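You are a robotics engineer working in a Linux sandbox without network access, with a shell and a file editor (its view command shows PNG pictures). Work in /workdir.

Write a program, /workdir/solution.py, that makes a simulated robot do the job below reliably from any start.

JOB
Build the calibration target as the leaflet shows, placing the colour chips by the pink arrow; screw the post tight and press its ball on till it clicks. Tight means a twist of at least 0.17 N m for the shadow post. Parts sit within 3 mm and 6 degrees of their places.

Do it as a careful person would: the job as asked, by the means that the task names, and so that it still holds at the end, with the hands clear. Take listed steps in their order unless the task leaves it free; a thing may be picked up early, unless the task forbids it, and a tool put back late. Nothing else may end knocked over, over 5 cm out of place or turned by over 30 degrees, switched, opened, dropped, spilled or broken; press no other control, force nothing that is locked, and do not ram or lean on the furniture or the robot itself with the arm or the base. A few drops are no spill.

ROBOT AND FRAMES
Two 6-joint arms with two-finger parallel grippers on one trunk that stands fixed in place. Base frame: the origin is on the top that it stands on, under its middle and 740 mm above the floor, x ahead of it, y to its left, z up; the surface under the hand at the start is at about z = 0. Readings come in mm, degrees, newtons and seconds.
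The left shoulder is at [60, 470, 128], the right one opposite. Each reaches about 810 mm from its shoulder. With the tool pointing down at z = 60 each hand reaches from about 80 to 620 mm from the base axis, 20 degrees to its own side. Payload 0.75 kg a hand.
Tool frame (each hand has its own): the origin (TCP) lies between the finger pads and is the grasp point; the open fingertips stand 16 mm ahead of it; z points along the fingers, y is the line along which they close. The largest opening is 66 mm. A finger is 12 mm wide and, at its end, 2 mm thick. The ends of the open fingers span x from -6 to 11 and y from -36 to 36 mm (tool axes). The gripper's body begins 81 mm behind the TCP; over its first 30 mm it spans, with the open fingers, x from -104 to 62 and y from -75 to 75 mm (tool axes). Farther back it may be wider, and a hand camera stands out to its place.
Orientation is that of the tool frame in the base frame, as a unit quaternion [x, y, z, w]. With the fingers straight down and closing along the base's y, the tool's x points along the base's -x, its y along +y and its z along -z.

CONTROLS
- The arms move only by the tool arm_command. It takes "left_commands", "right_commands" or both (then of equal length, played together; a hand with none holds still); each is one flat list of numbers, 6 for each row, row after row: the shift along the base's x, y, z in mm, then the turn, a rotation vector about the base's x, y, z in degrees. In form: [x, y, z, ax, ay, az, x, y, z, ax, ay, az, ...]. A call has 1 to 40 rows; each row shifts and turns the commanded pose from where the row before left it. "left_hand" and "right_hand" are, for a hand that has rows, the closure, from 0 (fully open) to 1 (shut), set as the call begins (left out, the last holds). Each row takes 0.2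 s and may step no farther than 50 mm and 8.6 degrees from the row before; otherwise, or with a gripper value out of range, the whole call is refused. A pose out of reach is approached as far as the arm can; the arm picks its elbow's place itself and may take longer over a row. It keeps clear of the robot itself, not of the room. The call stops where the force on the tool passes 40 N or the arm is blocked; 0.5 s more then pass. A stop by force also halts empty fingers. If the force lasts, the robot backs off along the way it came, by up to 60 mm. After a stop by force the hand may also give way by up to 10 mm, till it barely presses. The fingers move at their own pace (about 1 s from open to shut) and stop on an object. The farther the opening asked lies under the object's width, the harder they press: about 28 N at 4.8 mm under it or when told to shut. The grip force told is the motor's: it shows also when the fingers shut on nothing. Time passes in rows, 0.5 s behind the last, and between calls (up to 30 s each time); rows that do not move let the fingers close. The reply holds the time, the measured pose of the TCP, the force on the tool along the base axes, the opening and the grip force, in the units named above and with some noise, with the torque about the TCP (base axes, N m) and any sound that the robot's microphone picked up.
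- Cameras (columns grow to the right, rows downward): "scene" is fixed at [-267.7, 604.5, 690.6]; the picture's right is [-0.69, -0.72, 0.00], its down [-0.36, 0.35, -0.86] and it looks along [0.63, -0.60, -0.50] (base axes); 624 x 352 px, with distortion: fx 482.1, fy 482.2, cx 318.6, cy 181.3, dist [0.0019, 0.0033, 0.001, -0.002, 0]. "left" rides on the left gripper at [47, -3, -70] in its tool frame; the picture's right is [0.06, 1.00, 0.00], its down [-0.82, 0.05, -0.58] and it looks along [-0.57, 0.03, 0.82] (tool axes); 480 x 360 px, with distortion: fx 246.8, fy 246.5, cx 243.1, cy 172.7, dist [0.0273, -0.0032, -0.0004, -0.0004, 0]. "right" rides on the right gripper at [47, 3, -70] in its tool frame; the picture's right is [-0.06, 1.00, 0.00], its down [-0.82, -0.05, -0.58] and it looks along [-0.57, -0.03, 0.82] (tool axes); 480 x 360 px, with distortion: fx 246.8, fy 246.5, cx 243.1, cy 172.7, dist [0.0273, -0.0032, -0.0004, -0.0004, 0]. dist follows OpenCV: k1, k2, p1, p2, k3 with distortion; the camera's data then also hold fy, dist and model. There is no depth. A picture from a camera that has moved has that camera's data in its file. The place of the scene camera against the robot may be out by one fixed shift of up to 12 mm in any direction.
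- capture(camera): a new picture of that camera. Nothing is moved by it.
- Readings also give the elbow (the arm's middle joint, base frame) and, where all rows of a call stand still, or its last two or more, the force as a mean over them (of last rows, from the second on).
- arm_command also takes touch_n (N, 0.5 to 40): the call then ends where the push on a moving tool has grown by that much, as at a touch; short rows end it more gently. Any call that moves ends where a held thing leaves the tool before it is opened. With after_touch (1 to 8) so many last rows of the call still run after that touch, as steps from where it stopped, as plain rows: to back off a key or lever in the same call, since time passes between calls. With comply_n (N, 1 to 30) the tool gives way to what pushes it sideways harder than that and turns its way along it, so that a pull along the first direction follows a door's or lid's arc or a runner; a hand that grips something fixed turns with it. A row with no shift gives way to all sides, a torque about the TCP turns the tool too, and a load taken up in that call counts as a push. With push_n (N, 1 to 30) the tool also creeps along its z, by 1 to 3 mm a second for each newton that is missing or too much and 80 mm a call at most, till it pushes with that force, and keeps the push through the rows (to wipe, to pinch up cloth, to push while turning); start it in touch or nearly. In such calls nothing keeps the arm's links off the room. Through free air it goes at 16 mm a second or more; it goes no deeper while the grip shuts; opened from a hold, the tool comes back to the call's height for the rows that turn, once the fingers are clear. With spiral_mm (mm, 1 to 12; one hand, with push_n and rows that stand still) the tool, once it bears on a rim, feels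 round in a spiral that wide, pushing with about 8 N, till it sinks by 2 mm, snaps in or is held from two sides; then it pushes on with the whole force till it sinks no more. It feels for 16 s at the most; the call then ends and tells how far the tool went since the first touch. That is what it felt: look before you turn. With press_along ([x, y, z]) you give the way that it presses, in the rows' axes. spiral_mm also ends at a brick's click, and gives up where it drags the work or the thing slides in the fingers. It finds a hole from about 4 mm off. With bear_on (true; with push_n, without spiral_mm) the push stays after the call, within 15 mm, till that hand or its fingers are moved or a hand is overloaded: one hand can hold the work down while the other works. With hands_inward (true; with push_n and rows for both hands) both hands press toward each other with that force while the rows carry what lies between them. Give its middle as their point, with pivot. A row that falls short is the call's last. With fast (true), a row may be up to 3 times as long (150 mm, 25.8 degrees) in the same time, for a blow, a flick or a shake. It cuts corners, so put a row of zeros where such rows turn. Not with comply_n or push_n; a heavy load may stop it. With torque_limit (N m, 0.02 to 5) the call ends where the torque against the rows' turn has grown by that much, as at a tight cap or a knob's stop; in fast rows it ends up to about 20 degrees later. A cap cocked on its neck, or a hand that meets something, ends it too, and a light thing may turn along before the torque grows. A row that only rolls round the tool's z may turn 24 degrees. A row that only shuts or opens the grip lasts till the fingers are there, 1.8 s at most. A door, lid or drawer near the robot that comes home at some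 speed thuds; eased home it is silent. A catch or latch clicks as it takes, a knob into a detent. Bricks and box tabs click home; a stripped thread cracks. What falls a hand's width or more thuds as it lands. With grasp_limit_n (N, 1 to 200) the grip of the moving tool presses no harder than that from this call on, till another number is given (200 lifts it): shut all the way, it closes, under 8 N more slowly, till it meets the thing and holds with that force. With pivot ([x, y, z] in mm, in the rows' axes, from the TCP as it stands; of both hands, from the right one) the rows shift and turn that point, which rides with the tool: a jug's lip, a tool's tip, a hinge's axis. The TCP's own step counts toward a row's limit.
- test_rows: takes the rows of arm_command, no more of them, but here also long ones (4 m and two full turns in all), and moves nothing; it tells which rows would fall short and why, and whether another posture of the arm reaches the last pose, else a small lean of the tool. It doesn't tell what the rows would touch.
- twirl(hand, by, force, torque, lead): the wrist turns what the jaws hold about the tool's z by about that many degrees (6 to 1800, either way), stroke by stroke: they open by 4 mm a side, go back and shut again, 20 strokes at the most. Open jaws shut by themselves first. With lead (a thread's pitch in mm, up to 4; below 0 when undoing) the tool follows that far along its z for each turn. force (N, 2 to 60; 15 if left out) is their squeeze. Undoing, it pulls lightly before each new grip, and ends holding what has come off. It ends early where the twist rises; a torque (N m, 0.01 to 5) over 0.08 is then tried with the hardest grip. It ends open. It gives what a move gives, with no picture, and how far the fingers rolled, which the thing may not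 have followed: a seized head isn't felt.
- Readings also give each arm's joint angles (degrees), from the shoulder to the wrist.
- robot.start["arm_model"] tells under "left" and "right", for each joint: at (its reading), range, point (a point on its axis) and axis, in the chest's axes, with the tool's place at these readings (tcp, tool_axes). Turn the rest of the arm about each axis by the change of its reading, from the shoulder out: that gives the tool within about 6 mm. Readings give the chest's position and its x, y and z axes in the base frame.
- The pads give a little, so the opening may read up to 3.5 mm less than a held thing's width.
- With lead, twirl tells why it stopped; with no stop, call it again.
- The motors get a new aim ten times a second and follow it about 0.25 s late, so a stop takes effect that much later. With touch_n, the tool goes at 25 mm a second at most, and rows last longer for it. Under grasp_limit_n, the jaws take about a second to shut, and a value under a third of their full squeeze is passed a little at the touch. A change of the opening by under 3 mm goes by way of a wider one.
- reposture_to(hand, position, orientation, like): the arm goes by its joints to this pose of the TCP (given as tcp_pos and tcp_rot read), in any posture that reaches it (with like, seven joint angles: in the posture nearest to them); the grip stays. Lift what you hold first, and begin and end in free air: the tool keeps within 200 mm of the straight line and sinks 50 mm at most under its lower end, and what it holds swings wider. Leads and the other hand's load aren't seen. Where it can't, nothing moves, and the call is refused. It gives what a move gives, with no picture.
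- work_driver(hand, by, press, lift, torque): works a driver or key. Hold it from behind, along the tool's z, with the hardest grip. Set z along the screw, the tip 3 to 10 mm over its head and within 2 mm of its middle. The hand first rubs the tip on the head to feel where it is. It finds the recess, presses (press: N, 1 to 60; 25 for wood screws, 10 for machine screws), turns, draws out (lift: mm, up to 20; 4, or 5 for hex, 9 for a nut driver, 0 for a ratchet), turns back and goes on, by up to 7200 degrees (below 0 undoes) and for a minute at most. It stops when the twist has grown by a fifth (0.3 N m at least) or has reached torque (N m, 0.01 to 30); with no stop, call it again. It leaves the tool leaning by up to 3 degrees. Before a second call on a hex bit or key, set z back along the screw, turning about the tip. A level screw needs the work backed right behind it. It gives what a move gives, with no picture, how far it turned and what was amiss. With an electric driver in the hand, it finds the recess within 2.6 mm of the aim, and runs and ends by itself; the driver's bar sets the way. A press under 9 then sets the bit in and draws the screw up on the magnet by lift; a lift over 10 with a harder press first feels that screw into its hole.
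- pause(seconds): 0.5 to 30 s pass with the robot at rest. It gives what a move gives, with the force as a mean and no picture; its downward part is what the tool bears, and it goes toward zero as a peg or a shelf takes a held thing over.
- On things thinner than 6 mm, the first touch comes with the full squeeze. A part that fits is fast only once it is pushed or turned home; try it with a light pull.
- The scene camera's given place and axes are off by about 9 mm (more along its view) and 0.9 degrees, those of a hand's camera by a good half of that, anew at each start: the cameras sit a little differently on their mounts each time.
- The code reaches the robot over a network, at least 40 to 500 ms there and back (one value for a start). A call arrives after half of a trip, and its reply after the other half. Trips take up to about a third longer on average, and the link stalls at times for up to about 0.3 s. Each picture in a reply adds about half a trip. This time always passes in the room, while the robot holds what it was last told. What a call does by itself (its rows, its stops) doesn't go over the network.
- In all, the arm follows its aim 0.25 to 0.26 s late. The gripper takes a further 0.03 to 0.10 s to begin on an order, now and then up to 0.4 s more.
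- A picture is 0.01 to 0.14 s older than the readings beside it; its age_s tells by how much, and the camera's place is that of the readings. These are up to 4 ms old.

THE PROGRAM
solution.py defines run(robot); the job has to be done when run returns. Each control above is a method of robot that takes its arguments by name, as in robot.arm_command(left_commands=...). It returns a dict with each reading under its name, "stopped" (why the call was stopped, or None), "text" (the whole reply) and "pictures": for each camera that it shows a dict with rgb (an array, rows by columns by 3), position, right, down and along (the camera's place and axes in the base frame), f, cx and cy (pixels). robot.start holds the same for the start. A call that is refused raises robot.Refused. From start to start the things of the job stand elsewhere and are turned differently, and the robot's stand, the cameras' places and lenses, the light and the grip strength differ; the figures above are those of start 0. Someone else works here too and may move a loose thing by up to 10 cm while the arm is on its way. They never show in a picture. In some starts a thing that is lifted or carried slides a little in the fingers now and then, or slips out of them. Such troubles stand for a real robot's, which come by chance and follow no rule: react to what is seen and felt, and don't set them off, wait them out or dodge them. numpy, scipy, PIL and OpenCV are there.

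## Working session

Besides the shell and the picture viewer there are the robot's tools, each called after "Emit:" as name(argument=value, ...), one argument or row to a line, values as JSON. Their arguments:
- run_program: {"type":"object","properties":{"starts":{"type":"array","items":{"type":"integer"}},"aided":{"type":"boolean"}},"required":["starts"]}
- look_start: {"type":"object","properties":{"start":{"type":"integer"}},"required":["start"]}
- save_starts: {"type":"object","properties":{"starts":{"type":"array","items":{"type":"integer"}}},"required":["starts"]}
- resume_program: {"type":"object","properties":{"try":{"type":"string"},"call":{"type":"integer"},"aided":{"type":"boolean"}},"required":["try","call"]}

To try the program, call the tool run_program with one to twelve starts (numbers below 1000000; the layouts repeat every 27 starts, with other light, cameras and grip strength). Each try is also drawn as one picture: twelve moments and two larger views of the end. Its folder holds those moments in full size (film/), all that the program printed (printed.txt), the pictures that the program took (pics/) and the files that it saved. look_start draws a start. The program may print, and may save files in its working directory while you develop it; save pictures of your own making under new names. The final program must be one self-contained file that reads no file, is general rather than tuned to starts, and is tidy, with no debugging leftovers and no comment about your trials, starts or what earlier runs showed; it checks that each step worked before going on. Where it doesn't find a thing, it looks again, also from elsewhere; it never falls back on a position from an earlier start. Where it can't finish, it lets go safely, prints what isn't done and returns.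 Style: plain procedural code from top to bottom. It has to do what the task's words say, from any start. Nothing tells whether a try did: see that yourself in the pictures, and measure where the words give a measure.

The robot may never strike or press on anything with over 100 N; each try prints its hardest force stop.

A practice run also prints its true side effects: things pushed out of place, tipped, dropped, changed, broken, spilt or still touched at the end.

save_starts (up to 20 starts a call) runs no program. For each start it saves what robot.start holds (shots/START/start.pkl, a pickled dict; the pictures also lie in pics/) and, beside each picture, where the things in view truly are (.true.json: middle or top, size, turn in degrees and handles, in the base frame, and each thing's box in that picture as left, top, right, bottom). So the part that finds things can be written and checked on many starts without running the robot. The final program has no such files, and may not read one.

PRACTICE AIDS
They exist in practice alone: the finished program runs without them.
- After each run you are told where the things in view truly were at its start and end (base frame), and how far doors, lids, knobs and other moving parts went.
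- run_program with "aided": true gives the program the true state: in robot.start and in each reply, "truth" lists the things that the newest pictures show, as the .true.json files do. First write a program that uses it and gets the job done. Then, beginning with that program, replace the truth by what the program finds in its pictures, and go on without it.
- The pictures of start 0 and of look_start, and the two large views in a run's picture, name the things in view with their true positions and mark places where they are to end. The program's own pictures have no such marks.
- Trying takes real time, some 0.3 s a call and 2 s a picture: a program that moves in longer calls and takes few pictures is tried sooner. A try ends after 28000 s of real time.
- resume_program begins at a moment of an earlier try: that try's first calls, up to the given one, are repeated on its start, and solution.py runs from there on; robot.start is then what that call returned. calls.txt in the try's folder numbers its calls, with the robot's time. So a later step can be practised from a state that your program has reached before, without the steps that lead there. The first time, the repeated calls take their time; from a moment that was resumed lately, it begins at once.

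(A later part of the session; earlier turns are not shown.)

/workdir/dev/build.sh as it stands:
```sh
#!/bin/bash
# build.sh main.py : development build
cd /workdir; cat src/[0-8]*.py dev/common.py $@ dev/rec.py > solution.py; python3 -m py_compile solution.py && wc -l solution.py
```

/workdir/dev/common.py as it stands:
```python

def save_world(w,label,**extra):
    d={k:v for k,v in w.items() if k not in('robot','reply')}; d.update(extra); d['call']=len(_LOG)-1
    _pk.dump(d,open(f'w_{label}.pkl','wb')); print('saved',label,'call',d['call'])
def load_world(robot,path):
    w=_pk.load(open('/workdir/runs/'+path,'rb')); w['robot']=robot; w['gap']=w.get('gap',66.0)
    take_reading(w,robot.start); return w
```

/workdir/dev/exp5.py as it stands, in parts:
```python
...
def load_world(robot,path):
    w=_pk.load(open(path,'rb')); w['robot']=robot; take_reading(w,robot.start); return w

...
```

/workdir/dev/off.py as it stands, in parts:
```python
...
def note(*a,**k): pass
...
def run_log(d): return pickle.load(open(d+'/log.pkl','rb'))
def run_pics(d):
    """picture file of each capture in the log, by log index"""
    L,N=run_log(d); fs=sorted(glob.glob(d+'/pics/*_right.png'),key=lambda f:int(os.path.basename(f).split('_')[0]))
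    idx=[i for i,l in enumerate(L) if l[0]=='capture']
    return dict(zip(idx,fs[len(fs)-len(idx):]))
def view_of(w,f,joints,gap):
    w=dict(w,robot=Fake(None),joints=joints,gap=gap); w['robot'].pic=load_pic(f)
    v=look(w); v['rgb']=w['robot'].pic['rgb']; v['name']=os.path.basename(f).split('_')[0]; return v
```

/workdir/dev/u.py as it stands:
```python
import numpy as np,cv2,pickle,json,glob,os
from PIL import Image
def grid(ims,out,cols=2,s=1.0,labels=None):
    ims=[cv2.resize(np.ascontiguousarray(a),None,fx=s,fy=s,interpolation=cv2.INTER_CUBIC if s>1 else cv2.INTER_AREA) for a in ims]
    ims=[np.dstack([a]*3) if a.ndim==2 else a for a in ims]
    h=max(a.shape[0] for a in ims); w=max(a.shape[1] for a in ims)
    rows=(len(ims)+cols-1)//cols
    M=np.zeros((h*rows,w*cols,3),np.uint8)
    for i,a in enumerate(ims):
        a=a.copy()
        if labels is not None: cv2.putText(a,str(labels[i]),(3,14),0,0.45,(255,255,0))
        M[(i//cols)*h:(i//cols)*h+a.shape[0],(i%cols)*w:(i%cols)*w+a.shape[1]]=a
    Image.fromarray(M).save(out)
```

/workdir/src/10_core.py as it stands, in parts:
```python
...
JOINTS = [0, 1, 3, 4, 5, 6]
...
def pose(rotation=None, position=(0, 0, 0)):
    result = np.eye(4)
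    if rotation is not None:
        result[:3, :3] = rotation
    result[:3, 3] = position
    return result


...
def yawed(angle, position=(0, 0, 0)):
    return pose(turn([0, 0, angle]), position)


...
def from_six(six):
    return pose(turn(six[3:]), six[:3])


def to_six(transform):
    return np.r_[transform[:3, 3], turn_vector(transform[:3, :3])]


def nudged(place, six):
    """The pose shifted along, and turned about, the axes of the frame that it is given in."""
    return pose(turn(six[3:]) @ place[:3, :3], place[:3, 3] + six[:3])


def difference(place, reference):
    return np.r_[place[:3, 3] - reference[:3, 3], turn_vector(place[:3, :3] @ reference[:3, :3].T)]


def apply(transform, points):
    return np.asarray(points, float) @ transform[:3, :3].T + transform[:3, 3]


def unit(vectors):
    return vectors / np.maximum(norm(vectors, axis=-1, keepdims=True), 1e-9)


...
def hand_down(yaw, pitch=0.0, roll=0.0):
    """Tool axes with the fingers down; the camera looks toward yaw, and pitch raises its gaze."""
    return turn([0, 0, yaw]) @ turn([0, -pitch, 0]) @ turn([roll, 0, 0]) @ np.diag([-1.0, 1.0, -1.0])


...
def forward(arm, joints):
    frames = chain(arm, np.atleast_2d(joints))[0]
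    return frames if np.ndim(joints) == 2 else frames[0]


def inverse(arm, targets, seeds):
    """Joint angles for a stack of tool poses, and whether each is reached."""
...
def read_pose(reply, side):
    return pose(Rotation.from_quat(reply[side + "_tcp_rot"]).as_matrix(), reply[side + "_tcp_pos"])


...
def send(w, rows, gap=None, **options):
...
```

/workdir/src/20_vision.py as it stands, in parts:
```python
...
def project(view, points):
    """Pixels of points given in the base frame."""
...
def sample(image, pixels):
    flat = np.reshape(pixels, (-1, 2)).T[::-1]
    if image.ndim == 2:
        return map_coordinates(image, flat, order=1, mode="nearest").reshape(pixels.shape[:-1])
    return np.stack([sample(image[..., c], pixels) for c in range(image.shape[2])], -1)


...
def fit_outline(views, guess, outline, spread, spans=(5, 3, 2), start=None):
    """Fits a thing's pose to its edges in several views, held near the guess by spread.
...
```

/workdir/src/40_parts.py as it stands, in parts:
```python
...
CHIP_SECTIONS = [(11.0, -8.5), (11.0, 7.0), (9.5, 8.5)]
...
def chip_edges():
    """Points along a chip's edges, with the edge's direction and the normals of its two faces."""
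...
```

View /workdir/dev/a.png

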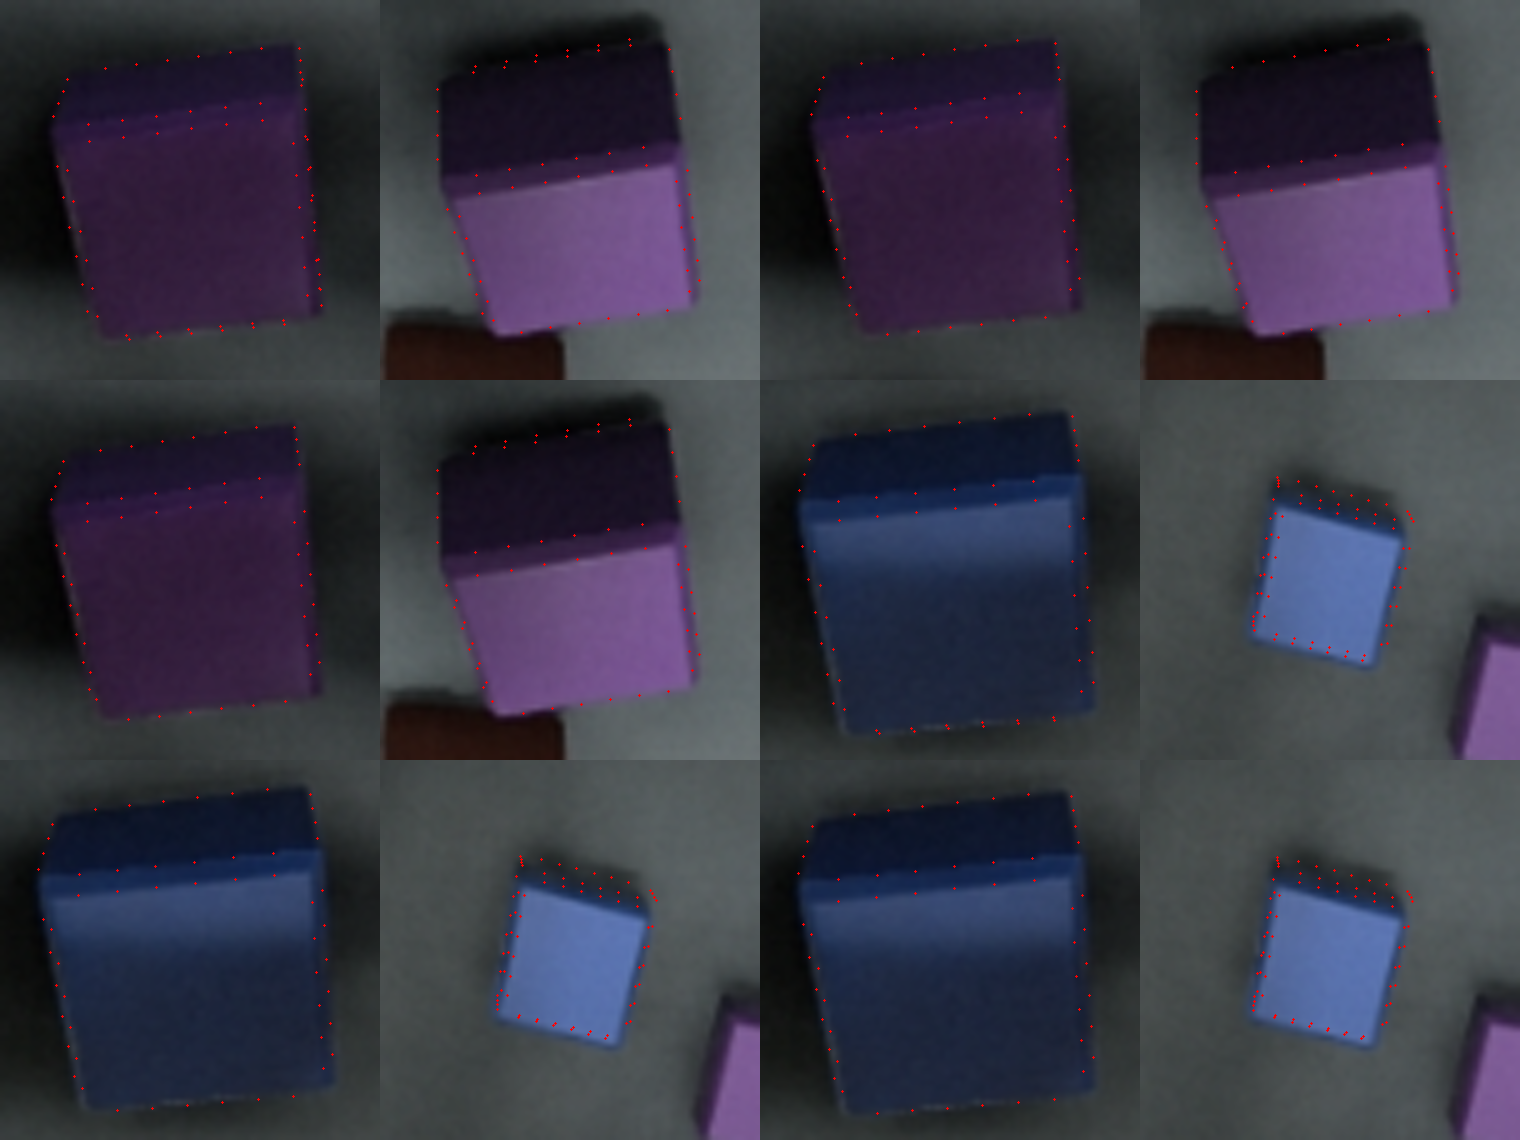

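```bash
cd /workdir/dev && cat > h4.py <<'E'
from off import *
import off
d='/workdir/runs/014_start17'; L,N=run_log(d); P=run_pics(d); w=pickle.load(open(d+'/w_ready.pkl','rb'))
def set_shape(p):
    off.CHIP_SECTIONS[:]=[(p[0]-p[2],-p[1]),(p[0],-p[1]+p[3]),(p[0],p[1]-p[5]),(p[0]-p[4],p[1])]
    off.CHIP_EDGES=chip_edges()
set_shape([11,8.5,1.2,1.2,.9,2])
out=[]
for name in ('yellow chip','purple chip','blue chip'):
  V=[view_of(w,P[i],n['joints'],n['gap']) for i,k,n in N if n['name']==name]; V=[v for v in V if v['name']!='072']
  place=w['parts'][name]
  if name[0]=='y': place=from_six(np.array([220.38,68.51,9.44,80.17,60.78,-80.84])); print('top dir',place[:3,2])
  place,share,n=fit_outline(V,place,chip_outline,[3,3,3,3,3,3],(4,3,2,2))
  for v in V:
    pl=fit_outline([v],place,chip_outline,[.2,.2,.2,.1,.1,.1],(2,2))[0]
    chroma=(v['rgb'].astype(np.float32)/w['white']); 
    for s in range(4):
      F=pl@yawed(90*s); eye=apply(inv(F),v['camera'][:3,3])
      for end in (-1,1):
        c=np.array([11,0,8.5*end]); e=eye-c; e[1]=0; e=unit(e)
        nrm=np.array([e[2],0,-e[0]]); nrm*=np.sign(nrm[0]+nrm[2]*end)
        if nrm[0]<-0.05 or nrm[2]*end<-0.05: continue
        t=np.arange(-3,2,0.05); pts=c+t[:,None,None]*nrm+np.linspace(-7,7,15)[None,:,None]*np.array([0,1,0])
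        prof=sample(chroma,project(v,apply(F,pts))).mean(1)
        g=norm(np.gradient(prof,axis=0),axis=1); k=g.argmax(); m=(g>0.6*g[k])&(abs(t-t[k])<0.7)
        out.append((name[0],end,np.degrees(np.arctan2(nrm[2]*end,nrm[0])),-(t[m]*g[m]).sum()/g[m].sum()))
for end in (1,-1):
  print('end',end)
  for o in sorted([o for o in out if o[1]==end],key=lambda o:o[2]):
    a=np.radians(o[2]); print(o[0],round(o[2]),round(o[3],2),' bevel',round(min(2*np.sin(a),0.9*np.cos(a)),2),' round2',round(2*(np.sin(a)+np.cos(a)-1),2))
E
python3 h4.py
```

```text
top dir [-0.27 -0.96  0.01]
end 1
y -1 0.8  bevel -0.03  round2 -0.03
p 1 -0.1  bevel 0.02  round2 0.02
p 1 1.08  bevel 0.05  round2 0.05
b 1 1.25  bevel 0.05  round2 0.05
b 3 0.8  bevel 0.1  round2 0.09
p 3 0.95  bevel 0.1  round2 0.1
p 4 0.98  bevel 0.13  round2 0.12
b 4 1.15  bevel 0.15  round2 0.14
b 6 0.96  bevel 0.22  round2 0.2
p 7 1.15  bevel 0.25  round2 0.23
p 8 1.16  bevel 0.27  round2 0.26
b 9 0.85  bevel 0.31  round2 0.29
b 12 0.4  bevel 0.4  round2 0.36
p 12 0.41  bevel 0.41  round2 0.37
p 14 1.22  bevel 0.5  round2 0.43
y 24 0.84  bevel 0.82  round2 0.64
y 31 0.95  bevel 0.77  round2 0.74
p 31 0.92  bevel 0.77  round2 0.75
b 35 0.92  bevel 0.74  round2 0.78
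y 37 0.93  bevel 0.72  round2 0.8
y 48 0.75  bevel 0.6  round2 0.83
p 52 0.64  bevel 0.56  round2 0.81
y 52 -1.48  bevel 0.55  round2 0.81
y 56 0.72  bevel 0.5  round2 0.78
y 68 0.35  bevel 0.33  round2 0.6
y 70 0.22  bevel 0.31  round2 0.57
y 72 0.2  bevel 0.27  round2 0.51
y 75 0.27  bevel 0.24  round2 0.45
y 76 0.27  bevel 0.22  round2 0.43
y 81 0.3  bevel 0.15  round2 0.3
y 81 -1.62  bevel 0.13  round2 0.27
y 82 2.84  bevel 0.12  round2 0.25
y 87 0.07  bevel 0.05  round2 0.11
y 88 -0.07  bevel 0.03  round2 0.06
y 92 0.04  bevel -0.04  round2 -0.08
end -1
p -3 0.24  bevel -0.09  round2 -0.09
b -2 -1.0  bevel -0.08  round2 -0.08
b -1 0.98  bevel -0.04  round2 -0.04
p -1 -0.17  bevel -0.04  round2 -0.04
p 0 -0.41  bevel -0.01  round2 -0.01
y 1 0.11  bevel 0.02  round2 0.02
y 8 0.21  bevel 0.27  round2 0.25
y 14 1.0  bevel 0.49  round2 0.43
p 18 -1.2  bevel 0.62  round2 0.52
y 20 0.7  bevel 0.67  round2 0.56
b 20 0.45  bevel 0.69  round2 0.56
p 39 -1.48  bevel 0.7  round2 0.81
y 39 0.87  bevel 0.7  round2 0.81
y 43 0.85  bevel 0.66  round2 0.83
y 47 0.89  bevel 0.61  round2 0.83
y 53 0.95  bevel 0.55  round2 0.8
y 55 0.73  bevel 0.52  round2 0.79
y 60 0.71  bevel 0.44  round2 0.73
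y 62 0.52  bevel 0.43  round2 0.71
y 64 0.54  bevel 0.39  round2 0.67
y 66 0.6  bevel 0.37  round2 0.64
y 68 0.5  bevel 0.33  round2 0.59
y 71 0.45  bevel 0.3  round2 0.55
y 77 0.27  bevel 0.21  round2 0.41
```

```bash
cd /workdir/dev && cat > h5.py <<'E'
from off import *
d='/workdir/runs/014_start17'; L,N=run_log(d); P=run_pics(d); w=pickle.load(open(d+'/w_ready.pkl','rb'))
ims=[];lab=[]
for i,k,n in N:
    v=view_of(w,P[i],n['joints'],n['gap'])
    if v['name'] not in ('042','044','052','057','062','064'): continue
    c=np.round(project(v,w['parts'][n['name']][:3,3])).astype(int); h=42
    a=np.pad(v['rgb'],((100,100),(100,100),(0,0)))[c[1]+100-h:c[1]+100+h,c[0]+100-h:c[0]+100+h].astype(float)
    a=np.clip(a/np.percentile(a,97)*255,0,255).astype(np.uint8)
    ims.append(cv2.resize(a,(520,520),interpolation=cv2.INTER_LANCZOS4)); lab.append(v['name'])
montage(ims,'/workdir/dev/a.png',3,1,lab)
E
python3 h5.py
```

```text
(no output)
```

View /workdir/dev/a.png

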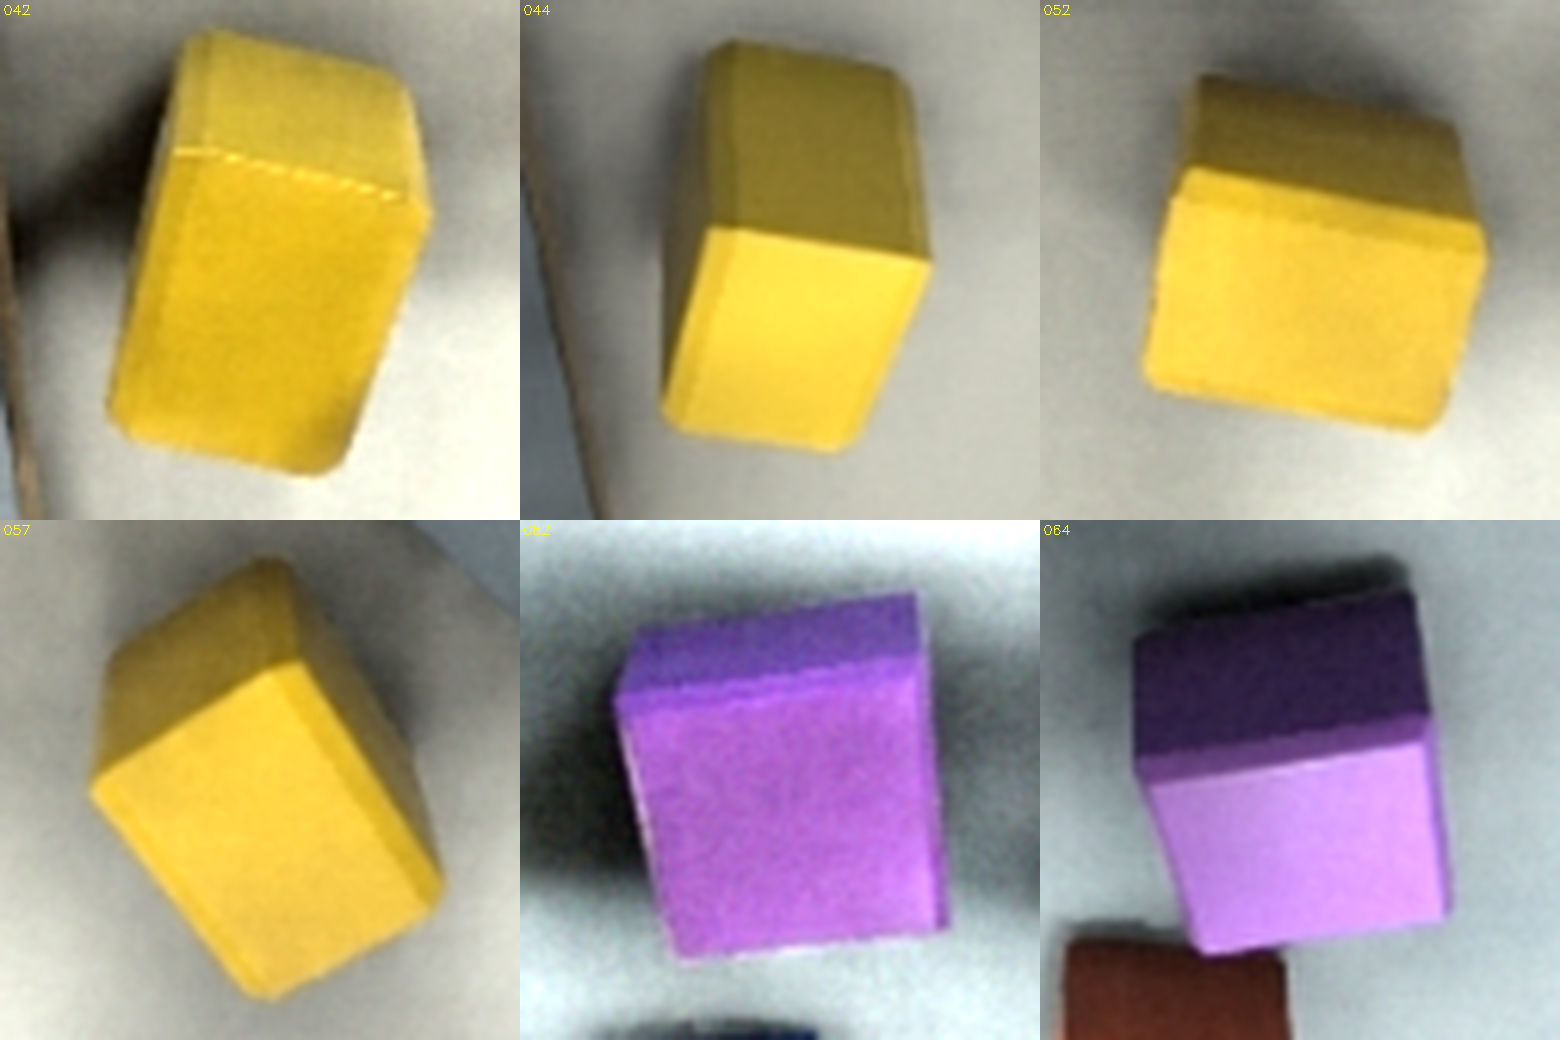

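```bash
cd /workdir/dev && python3 - <<'E'
from off import *
d='/workdir/runs/014_start17'; L,N=run_log(d); w=pickle.load(open(d+'/w_ready.pkl','rb'))
n,kw,o=L[57]; rows=np.reshape(kw['right_commands'],(-1,6)); print(len(rows),o['t']-L[56][2]['t'],o['stopped'],o['text'][-300:])
P=read_pose(L[55][2],'right'); q=np.array(L[55][2]['right_joint angles'])[JOINTS]
for r in rows:
    P=nudged(P,r); q,ok=inverse(w['arm'],P[None],q); q=q[0]; print(P[:3,3],q,ok)
print(L[58][0],L[59][0],L[59][2]['right_tcp_pos'])
E
```

```text
Traceback (most recent call last):
  File "<stdin>", line 3, in <module>
KeyError: 't'
```

```bash
cd /workdir/dev && python3 - <<'E'
from off import *
d='/workdir/runs/014_start17'; L,N=run_log(d); w=pickle.load(open(d+'/w_ready.pkl','rb'))
n,kw,o=L[57]; rows=np.reshape(kw['right_commands'],(-1,6)); print(len(rows),o['t']-L[55][2]['t'],o['stopped'],o['text'][-300:])
P=read_pose(L[55][2],'right'); q=np.array(L[55][2]['right_joint angles'])[JOINTS]
for r in rows:
    P=nudged(P,r); q,ok=inverse(w['arm'],P[None],q); q=q[0]; print(P[:3,3],q,ok)
print(L[58][0],L[59][0],L[59][2]['right_tcp_pos'], L[58][2].keys(), L[58][2]['pictures']['right'].keys())
E
```

```text
25 5.400000000000006 None 64.2]
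right hand out of reach, approached as far as the arm can: row 20 (row 20: the arm is stretched; short by 3.0 mm and 8.0 degrees)
right joints allow a turn about the tool's z of: [230.0, -110.0]
chest position: [-0.1, -0.2, 128.0]
chest axes: [[1.0, 0.0, 0.0], [0.0, 1.0, 0.0], [0.0, 0.0, 1.0]]
[369.58 -34.74  55.97] [54.81 43.02 56.81 -0.6  82.92 55.78] [ True]
[372.54 -30.88  93.91] [54.79 43.25 49.1  -0.6  90.4  55.73] [ True]
[372.63 -30.99 132.15] [54.78 43.56 41.23 -0.61 97.97 55.68] [ True]
[369.87 -35.08 170.06] [ 54.76  44.04  33.01  -0.62 105.71  55.63] [ True]
[369.19 -36.31 175.91] [ 54.7   42.81  34.11  -0.5  105.11  47.59] [ True]
[369.64 -35.93 175.93] [ 54.64  42.68  34.35  -0.38 104.76  40.05] [ True]
[370.1  -35.55 175.94] [ 54.58  42.56  34.55  -0.26 104.43  32.51] [ True]
[370.55 -35.18 175.95] [ 54.52  42.47  34.71  -0.15 104.14  24.96] [ True]
[371.01 -34.8  175.97] [ 54.47  42.4   34.83  -0.03 103.88  17.42] [ True]
[371.46 -34.43 175.98] [ 54.41  42.35  34.92   0.08 103.65   9.88] [ True]
[371.91 -34.07 176.  ] [ 54.35  42.32  34.97   0.18 103.44   2.33] [ True]
[372.36 -33.7  176.01] [ 54.3   42.31  34.98   0.27 103.27  -5.21] [ True]
[372.81 -33.34 176.02] [ 54.25  42.32  34.97   0.36 103.12 -12.76] [ True]
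[373.26 -32.98 176.04] [ 54.21  42.34  34.94   0.44 102.98 -20.3 ] [ True]
[373.71 -32.62 176.05] [ 54.17  42.37  34.88   0.5  102.87 -27.84] [ True]
[374.16 -32.27 176.06] [ 54.13  42.4   34.8    0.55 102.77 -35.38] [ True]
[374.61 -31.92 176.08] [ 54.1   42.45  34.72   0.59 102.68 -42.92] [ True]
[375.06 -31.57 176.09] [ 54.08  42.5   34.62   0.61 102.59 -50.45] [ True]
[375.51 -31.22 176.11] [ 54.06  42.55  34.53   0.62 102.51 -57.99] [ True]
[375.96 -30.88 176.12] [ 54.04  42.6   34.44   0.61 102.42 -65.52] [ True]
[376.41 -30.54 176.13] [ 54.03  42.64  34.36   0.59 102.33 -73.05] [ True]
[376.86 -30.19 176.15] [ 54.03  42.68  34.29   0.56 102.22 -80.58] [ True]
[379.01 -27.01 143.32] [ 54.04  41.99  41.92   0.55  95.29 -80.67] [ True]
[379.01 -26.78 110.26] [ 54.05  41.52  49.09   0.55  88.58 -80.76] [ True]
[376.85 -29.52  77.37] [ 54.07  41.17  56.02   0.55  82.   -80.85] [ True]
capture arm_command [359.3, -43.4, 77.3] dict_keys(['stopped', 'text', 'taken', 'pictures']) dict_keys(['position', 'right', 'down', 'along', 'f', 'cx', 'cy', 'fy', 'dist', 'model', 'age_s'])
```

```bash
cd /workdir/dev && python3 - <<'E'
from off import *
d='/workdir/runs/014_start17'; L,N=run_log(d); w=pickle.load(open(d+'/w_ready.pkl','rb'))
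arm=w['arm']; print(arm['points'],arm['axes'],arm['at'],sep='\n')
inv5=apply(inv(arm['tool']),arm['points'][4]); print('wrist in tool',inv5)
for e in range(0,70,5):
    T=forward(arm,np.array([0,40,e,0,90,0.])); print(e,round(norm(apply(T,inv5)-arm['points'][1]),1),end='; ')
print()
print(forward(arm,np.array([53.3,52.5,14.4,2.9,115.4,-56.9]))[:3,3], L[57][2]['right_tcp_pos'], L[57][2]['right_force'])
print(difference(read_pose(L[57][2],'right'),read_pose(L[55][2],'right')), np.reshape(L[57][1]['right_commands'],(-1,6))[:19].sum(0))
# accumulated command offset
P=read_pose(L[0][2],'right')
for i,(n,kw,o) in enumerate(L):
    if n=='arm_command' and 'right_commands' in kw:
        for r in np.reshape(kw['right_commands'],(-1,6)): P=nudged(P,r)
        if i<58: print(i,difference(P,read_pose(o,'right')),np.array(o['right_joint angles'])[JOINTS])
E
```

```text
[[  59.9 -470.2   80. ]
 [  59.9 -470.2  128. ]
 [  59.6 -470.4  433.9]
 [ 208.9 -362.9  512.2]
 [ 283.6 -309.1  551.3]
 [ 282.1 -310.2  446.6]]
[[ 0.    0.    1.  ]
 [-0.58  0.81  0.  ]
 [-0.58  0.81  0.  ]
 [ 0.75  0.54  0.39]
 [-0.58  0.81 -0.  ]
 [-0.01 -0.01 -1.  ]]
[ 35.77 -11.3   78.26  -0.03 114.08  35.6 ]
wrist in tool [  -0.09   -0.08 -199.73]
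0 603.0; 5 605.0; 10 605.8; 15 605.6; 20 604.1; 25 601.5; 30 597.8; 35 592.9; 40 586.9; 45 579.8; 50 571.5; 55 562.2; 60 551.8; 65 540.4; 
[376.55 -30.01 181.71] [376.9, -30.3, 182.2] [-3.1, -3.1, -0.1]
[  9.     6.8  130.2    6.52   4.64 112.1 ] [  7.61   5.88 124.11   4.88  -0.14 113.02]
1 [-3.49 -0.21 -1.56  0.09  0.1   0.12] [ 13.9 -14.2 107.2   6.5 111.   15. ]
3 [ 0.02  6.66 -0.8  -0.14 -0.26  0.21] [ 46.9  -8.5 102.1   7.7 110.6  18.2]
5 [-1.03  5.67  2.77  1.1   0.39 -0.13] [ 67.8  20.9  62.7  16.1 104.2  70.4]
7 [ 0.02 -1.77  8.41  0.55 -0.57  0.58] [ 41.6  12.6  73.3   4.9 103.8  22.7]
9 [-0.97  2.38  4.86  0.58 -1.46  0.7 ] [ 62.8  39.2  30.   -9.9 118.4 -61.7]
11 [-3.    1.25 12.66  1.77 -2.33  0.67] [  41.1   21.5   60.2   -8.    92.1 -129.4]
13 [-1.78 -3.41  6.23 -0.67 -2.35 -0.35] [ 16.9   6.4  83.5 -25.6  97.2 -75.8]
15 [-1.67  0.34  0.96 -0.45 -1.57  0.02] [  0.1 -22.9 111.6 -11.9  90.4 -89.6]
17 [ 3.23  8.01  4.45  1.74 -0.12 -0.35] [ 47.7  13.4  85.4   0.1  83.7 104.3]
19 [ 1.98  1.44  5.19  1.64 -0.44  0.36] [ 41.7  -9.2 108.1  10.4  63.8  97.2]
21 [ 0.41  1.76 -2.53 -0.55  0.18  0.68] [ 60.5  -6.  114.4 -17.8  61.2  64.5]
23 [ 4.2   2.5   2.75  0.03 -0.35  0.17] [ 43.   16.8  73.1   0.4 101.8   0.6]
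25 [ 2.16  1.31  5.91  0.36 -1.27 -0.39] [ 59.4   7.   95.  -17.7  82.5  19. ]
27 [ 2.1   0.95 -1.78 -0.34 -0.67 -0.04] [ 19.8   6.3  98.7  22.1  78.8 -68.6]
29 [ 2.9   4.5   4.13  0.64 -2.16  0.67] [  39.    13.4   85.3    0.2   81.5 -103.7]
31 [-1.32  2.44  7.13  1.54 -2.15  0.71] [  49.     5.3   92.4  -11.4   73.4 -121.6]
33 [ 1.95  5.24 10.1   1.28  0.29 -0.27] [73.4 51.1 43.1  0.4 89.  74.2]
35 [ 1.74  5.5  15.45  1.79 -0.07 -0.33] [ 83.   41.5  59.9 -22.5  75.   88. ]
37 [ 0.01  3.4   4.72  0.29 -0.16  0.35] [72.6 48.5 45.6  1.1 85.6 29.3]
39 [-0.44  3.51 -0.88 -0.05  0.09 -0.18] [ 78.5  28.5  83.1 -16.2  49.5  42.2]
41 [ 1.27  3.78  1.15  0.05 -0.54  0.19] [ 72.8  48.6  45.7   0.8  85.3 -16.2]
43 [ 2.17  3.39  0.01 -0.09 -0.77 -0.24] [ 69.4  27.9  85.   10.5  45.6 -25.9]
45 [ 0.72  4.64  5.03  0.82 -1.16  0.59] [ 72.5  49.4  44.7   0.4  85.4 -61.5]
47 [ 1.64  5.83 16.93  2.31 -1.42 -0.4 ] [ 63.3  39.5  65.2  21.9  68.8 -77.3]
49 [ 5.38  2.39  5.1   0.55  0.03 -0.65] [59.6 38.4 62.4 -2.1 81.6 59.8]
51 [ 2.54  0.95 -1.25 -0.27 -0.76 -0.53] [ 51.2  23.5  91.1  18.7  50.1 -48.5]
53 [ 0.46  5.18  0.43  1.23 -1.12  0.22] [  67.9   29.5   80.2  -22.4   63.6 -102.9]
55 [ 6.56  4.05 13.22  1.46 -0.36 -0.74] [54.8 43.  57.7 -0.5 82.7 55.8]
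57 [  6.51   4.83 -91.61   1.42  -2.08  22.72] [ 53.3  52.5  14.4   2.9 115.4 -56.9]
```

```bash
cd /workdir/dev && python3 - <<'E'
from off import *
d='/workdir/runs/013_start25'; L,N=run_log(d); w=pickle.load(open('/workdir/runs/012_start25/w_orange.pkl','rb'))
arm=w['arm']; P=read_pose(L[0][2],'right'); q=w['joints']; R=[];k=0; cprev=q; qprev=q
for i,(n,kw,o) in enumerate(L):
    if n!='arm_command': continue
    for r in np.reshape(kw['right_commands'],(-1,6)): P=nudged(P,r)
    c=inverse(arm,P[None],q)[0][0]; q=inverse(arm,read_pose(o,'right')[None],q)[0][0]
    R.append(np.r_[k%4,c-q,q-qprev,difference(P,read_pose(o,'right'))[:3]]); k+=1; qprev=q
R=np.array(R)
for t in range(3):
    A=R[R[:,0]==t]; print(t,'c-q mean',A[:,1:7].mean(0),'std',A[:,1:7].std(0),'cart std',A[:,13:].std(0))
for j in range(6):
    A=R[(R[:,0]<3)&(abs(R[:,7+j])>0.1)]; up=A[A[:,7+j]>0,1+j]; dn=A[A[:,7+j]<0,1+j]
    print(j,len(up),len(dn),'up',up.mean().round(2),up.std().round(2),'dn',dn.mean().round(2),dn.std().round(2),'band',((up.mean()-dn.mean())/2).round(2))
print(R[:24,:13])
E
```

```text
0 c-q mean [-0.37 -1.37 -0.16 -0.23 -0.1  -0.34] std [0.27 0.2  0.25 0.18 0.18 0.28] cart std [1.23 1.61 0.32]
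1 c-q mean [-0.41 -0.18  0.55 -0.07 -0.33 -0.85] std [0.27 0.22 0.26 0.17 0.15 0.21] cart std [1.07 1.79 0.37]
2 c-q mean [-0.59 -0.17  0.53 -0.06 -0.27 -0.72] std [0.26 0.2  0.24 0.22 0.2  0.31] cart std [1.24 1.49 0.44]
0 16 15 up -0.28 0.2 dn -0.71 0.14 band 0.21
1 38 28 up -0.19 0.21 dn -1.18 0.51 band 0.5
2 44 25 up 0.54 0.25 dn -0.14 0.28 band 0.34
3 20 30 up -0.05 0.14 dn -0.08 0.2 band 0.02
4 24 48 up -0.1 0.18 dn -0.3 0.18 band 0.1
5 35 24 up -0.54 0.35 dn -0.73 0.32 band 0.1
[[ 0.    0.03 -0.98 -0.62 -0.16 -0.1  -0.24  0.09 -1.29 -1.39 -0.16  2.92  0.25]
 [ 1.   -0.12  0.02  0.38  0.2  -0.46 -0.99  0.17  0.84  0.79  0.02 -1.64 -0.03]
 [ 2.   -0.6   0.07  0.43 -0.16 -0.54 -0.72 -0.16  0.52  0.59  0.48 -1.15 -0.56]
 [ 3.   -0.57  0.27  0.46 -0.22 -0.84 -0.26 -0.02  0.67  0.62 -0.55 -1.22  0.28]
 [ 0.   -0.03 -1.07 -0.37 -0.09 -0.12 -0.46  0.15 -1.53 -1.97  0.    3.25  0.48]
 [ 1.   -0.14  0.18  0.05 -0.03 -0.15 -0.56  0.17  0.29  1.08  0.23 -1.16 -0.66]
 [ 2.   -0.53  0.15  0.13 -0.37 -0.23 -0.2  -0.22  0.83 -0.02  0.   -0.81  0.53]
 [ 3.    0.04  0.81  0.61 -0.39 -1.16 -0.34  0.03  0.13  0.23 -0.01 -0.57 -0.59]
 [ 0.   -0.6  -1.32 -0.2  -0.36 -0.13 -0.02 -0.22 -0.66 -1.07 -0.09  2.2   0.23]
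 [ 1.   -0.66 -0.01  0.43  0.09 -0.47 -0.75 -0.09 -0.5   0.84 -0.17 -0.55 -0.  ]
 [ 2.   -0.67  0.01  0.49  0.33 -0.47 -1.   -0.06  0.84  0.24  0.   -1.19 -0.02]
 [ 3.   -0.57  0.33  0.33 -0.04 -0.52 -0.63 -0.11  0.52  0.81  0.64 -1.39 -0.68]
 [ 0.    0.07 -1.15 -0.58 -0.53  0.21  0.19  0.08 -1.39 -1.92 -0.22  3.44  0.3 ]
 [ 1.   -0.04  0.12  0.25 -0.17 -0.3  -0.73  0.23  0.11  0.63 -0.58 -0.68  0.7 ]
 [ 2.   -0.68  0.1   0.28  0.03 -0.33 -0.77  0.04  0.86  0.43  0.46 -1.34 -0.41]
 [ 3.   -0.71  0.87  0.57 -0.22 -0.96 -0.52 -0.12  0.04  0.34 -0.05 -0.83 -0.36]
 [ 0.   -0.67 -0.98 -0.64 -0.26 -0.05 -0.06 -0.11 -0.66 -1.11 -0.03  2.69  0.37]
 [ 1.   -0.12  0.12  0.12 -0.18 -0.17 -0.65 -0.05  0.    0.33 -0.09 -0.89 -0.01]
 [ 2.   -0.24  0.2   0.04  0.11  0.02 -0.78  0.19  0.55  0.49 -0.01 -1.16  0.02]
 [ 3.   -0.64  0.85  0.48 -0.24 -0.94 -0.44 -0.23  0.27  0.08  0.49 -0.27 -0.53]
 [ 0.   -0.12 -1.34 -0.31 -0.07 -0.05 -0.36  0.41 -0.71 -1.01 -0.86  2.25  1.21]
 [ 1.   -0.16 -0.05  0.29 -0.03 -0.38 -0.81  0.04 -0.54  0.91  0.67 -0.68 -0.51]
 [ 2.   -0.45  0.06  0.16 -0.07 -0.29 -0.47 -0.2   0.74  0.38 -0.44 -1.29  0.18]
 [ 3.    0.    0.61  0.72  0.21 -1.09 -0.83  0.2   0.37 -0.08  0.25 -0.54 -0.37]]
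```

```bash
cd /workdir && cat > dev/exp9.py <<'E'

def run(robot):
    w=load_world(robot,'012_start25/w_orange.pkl')
    send(w,[np.r_[0,0,10,0,0,0]]*3)
    def cyc(tag,down,n=10,**kw):
        R=[]
        for k in range(n):
            send(w,[np.r_[0,0,20,0,0,0]]); send(w,down,**kw); R.append(np.r_[w['joints'],w['reply']['right_tcp_pos'],to_six(inv(pose(hand_down(-120)))@read_pose(w['reply'],'right'))[3:]])
        R=np.array(R); print(tag,R.std(0),R[:,6:9].mean(0)); note('cyc',tag=tag,R=R)
    z=lambda d: np.r_[0,0,-d,0,0,0]
    cyc('1x20',[z(20)])
    cyc('4x5',[z(5)]*4)
    cyc('20x1',[z(1)]*20)
    cyc('4x5+0',[z(5)]*4+[z(0)]*3)
    cyc('touch',[z(5)]*4,touch_n=15)
    cyc('touch1',[z(20)],touch_n=15)
    cyc('comply',[z(5)]*4,comply_n=15)
    cyc('tiny',[z(10)]*2+[z(0.001)]*1,)
E
dev/build.sh dev/exp9.py
```

```text
1123 solution.py
```

Emit:
resume_program(
  try="012_start25",
  call=140,
)

```text
start 25: the program ran to its end; ended at 481 s after 161 calls; force stops 0; side effects: target orange is still touched; picture: runs/015_start25/film.png
truly, at the start (base frame, mm): target plate middle [360.0, -187.0, 30.0], turned -90.0 degrees; black target ring middle [469.0, -351.0, 17.0], turned -152.0 degrees; grey target ring middle [174.0, -297.0, 7.0], turned 153.0 degrees; white target ring middle [397.0, -370.0, 17.0], turned 1.0 degrees; red colour chip middle [403.0, 22.0, 19.0], turned 111.0 degrees; orange colour chip middle [312.0, -4.0, 19.0], turned 129.0 degrees; yellow colour chip middle [294.0, 45.0, 19.0], turned 178.0 degrees; green colour chip middle [457.0, -31.0, 19.0], turned 147.0 degrees; blue colour chip middle [350.0, -47.0, 19.0], turned -96.0 degrees; purple colour chip middle [191.0, -46.0, 9.0], turned -42.0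 degrees; shadow post middle [254.0, -502.0, 42.0], turned 145.0 degrees; post ball middle [217.0, -399.0, 20.0], turned 13.0 degrees; blue t-shirt middle [508.0, 408.0, 39.0], its own corners (two of the hem, then the upper outer ends) [[569.0, 434.0, 5.0], [518.0, 386.0, 5.0], [401.0, 419.0, 5.0], [484.0, 448.0, 5.0]], the middle of its top edge [492.0, 429.0, 82.0], 17% lying open; laundry basket middle [490.0, 288.0, 38.0], turned -180.0 degrees; orange t-shirt middle [480.0, 189.0, 39.0], its own corners (two of the hem, then the upper outer ends) [[475.0, 108.0, 6.0], [457.0, 184.0, 5.0], [578.0, 206.0, 5.0], [407.0, 128.0, 7.0]], the middle of its top edge [533.0, 281.0, 6.0], 17% lying open; target kit board middle [360.0, -232.0, 8.0], turned -90.0 degrees
truly, at the end (base frame, mm): target plate middle [361.0, -192.0, 30.0], turned -89.0 degrees; grey target ring middle [366.0, -188.0, 33.0], turned 143.0 degrees; white target ring middle [366.0, -187.0, 33.0], turned 34.0 degrees; red colour chip middle [403.0, 22.0, 19.0], turned 111.0 degrees; orange colour chip middle [333.0, -241.0, 74.0], turned -30.0 degrees; yellow colour chip middle [335.0, -138.0, 38.0], turned -59.0 degrees; green colour chip middle [457.0, -31.0, 19.0], turned 147.0 degrees; blue colour chip middle [350.0, -47.0, 19.0], turned -96.0 degrees; purple colour chip middle [191.0, -46.0, 9.0], turned -42.0 degrees; shadow post middle [254.0, -502.0, 42.0], turned 145.0 degrees; post ball middle [217.0, -399.0, 20.0], turned 13.0 degrees; target kit board middle [360.0, -232.0, 8.0], turned -90.0 degrees; blue t-shirt middle [508.0, 408.0, 39.0], its own corners (two of the hem, then the upper outer ends) [[569.0, 434.0, 5.0], [518.0, 386.0, 5.0], [401.0, 419.0, 5.0], [484.0, 448.0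, 5.0]], the middle of its top edge [492.0, 429.0, 82.0], 17% lying open; laundry basket middle [490.0, 288.0, 38.0], turned -180.0 degrees; leaflet middle [630.0, -188.0, 133.0], turned -90.0 degrees; orange t-shirt middle [480.0, 189.0, 39.0], its own corners (two of the hem, then the upper outer ends) [[475.0, 108.0, 6.0], [457.0, 184.0, 5.0], [578.0, 206.0, 5.0], [407.0, 128.0, 7.0]], the middle of its top edge [533.0, 281.0, 6.0], 17% lying open
1x20 [0.05 0.1  0.15 0.   0.11 0.05 0.42 0.51 0.55 0.   0.   0.07] [ 331.22 -239.48   88.55]
4x5 [0.02 0.09 0.07 0.06 0.09 0.07 0.29 0.24 0.48 0.04 0.02 0.05] [ 330.66 -239.32   88.58]
20x1 [0.02 0.08 0.07 0.01 0.07 0.05 0.29 0.29 0.38 0.03 0.05 0.04] [ 330.54 -239.22   88.34]
4x5+0 [0.03 0.14 0.11 0.05 0.09 0.07 0.43 0.27 0.5  0.04 0.06 0.03] [ 330.36 -239.17   88.2 ]
touch [0.02 0.1  0.08 0.06 0.08 0.05 0.36 0.29 0.45 0.04 0.02 0.  ] [ 330.54 -239.19   88.46]
touch1 [0.03 0.15 0.22 0.06 0.11 0.06 0.65 0.67 0.44 0.04 0.02 0.04] [ 330.06 -239.17   89.04]
comply [0.05 0.15 0.16 0.06 0.05 0.07 0.57 0.54 0.33 0.04 0.02 0.  ] [ 331.22 -237.76   88.89]
tiny [0.04 0.1  0.09 0.06 0.06 0.07 0.36 0.31 0.41 0.04 0.04 0.03] [ 331.33 -237.16   88.77]
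cpu 0.4 calls 161
```

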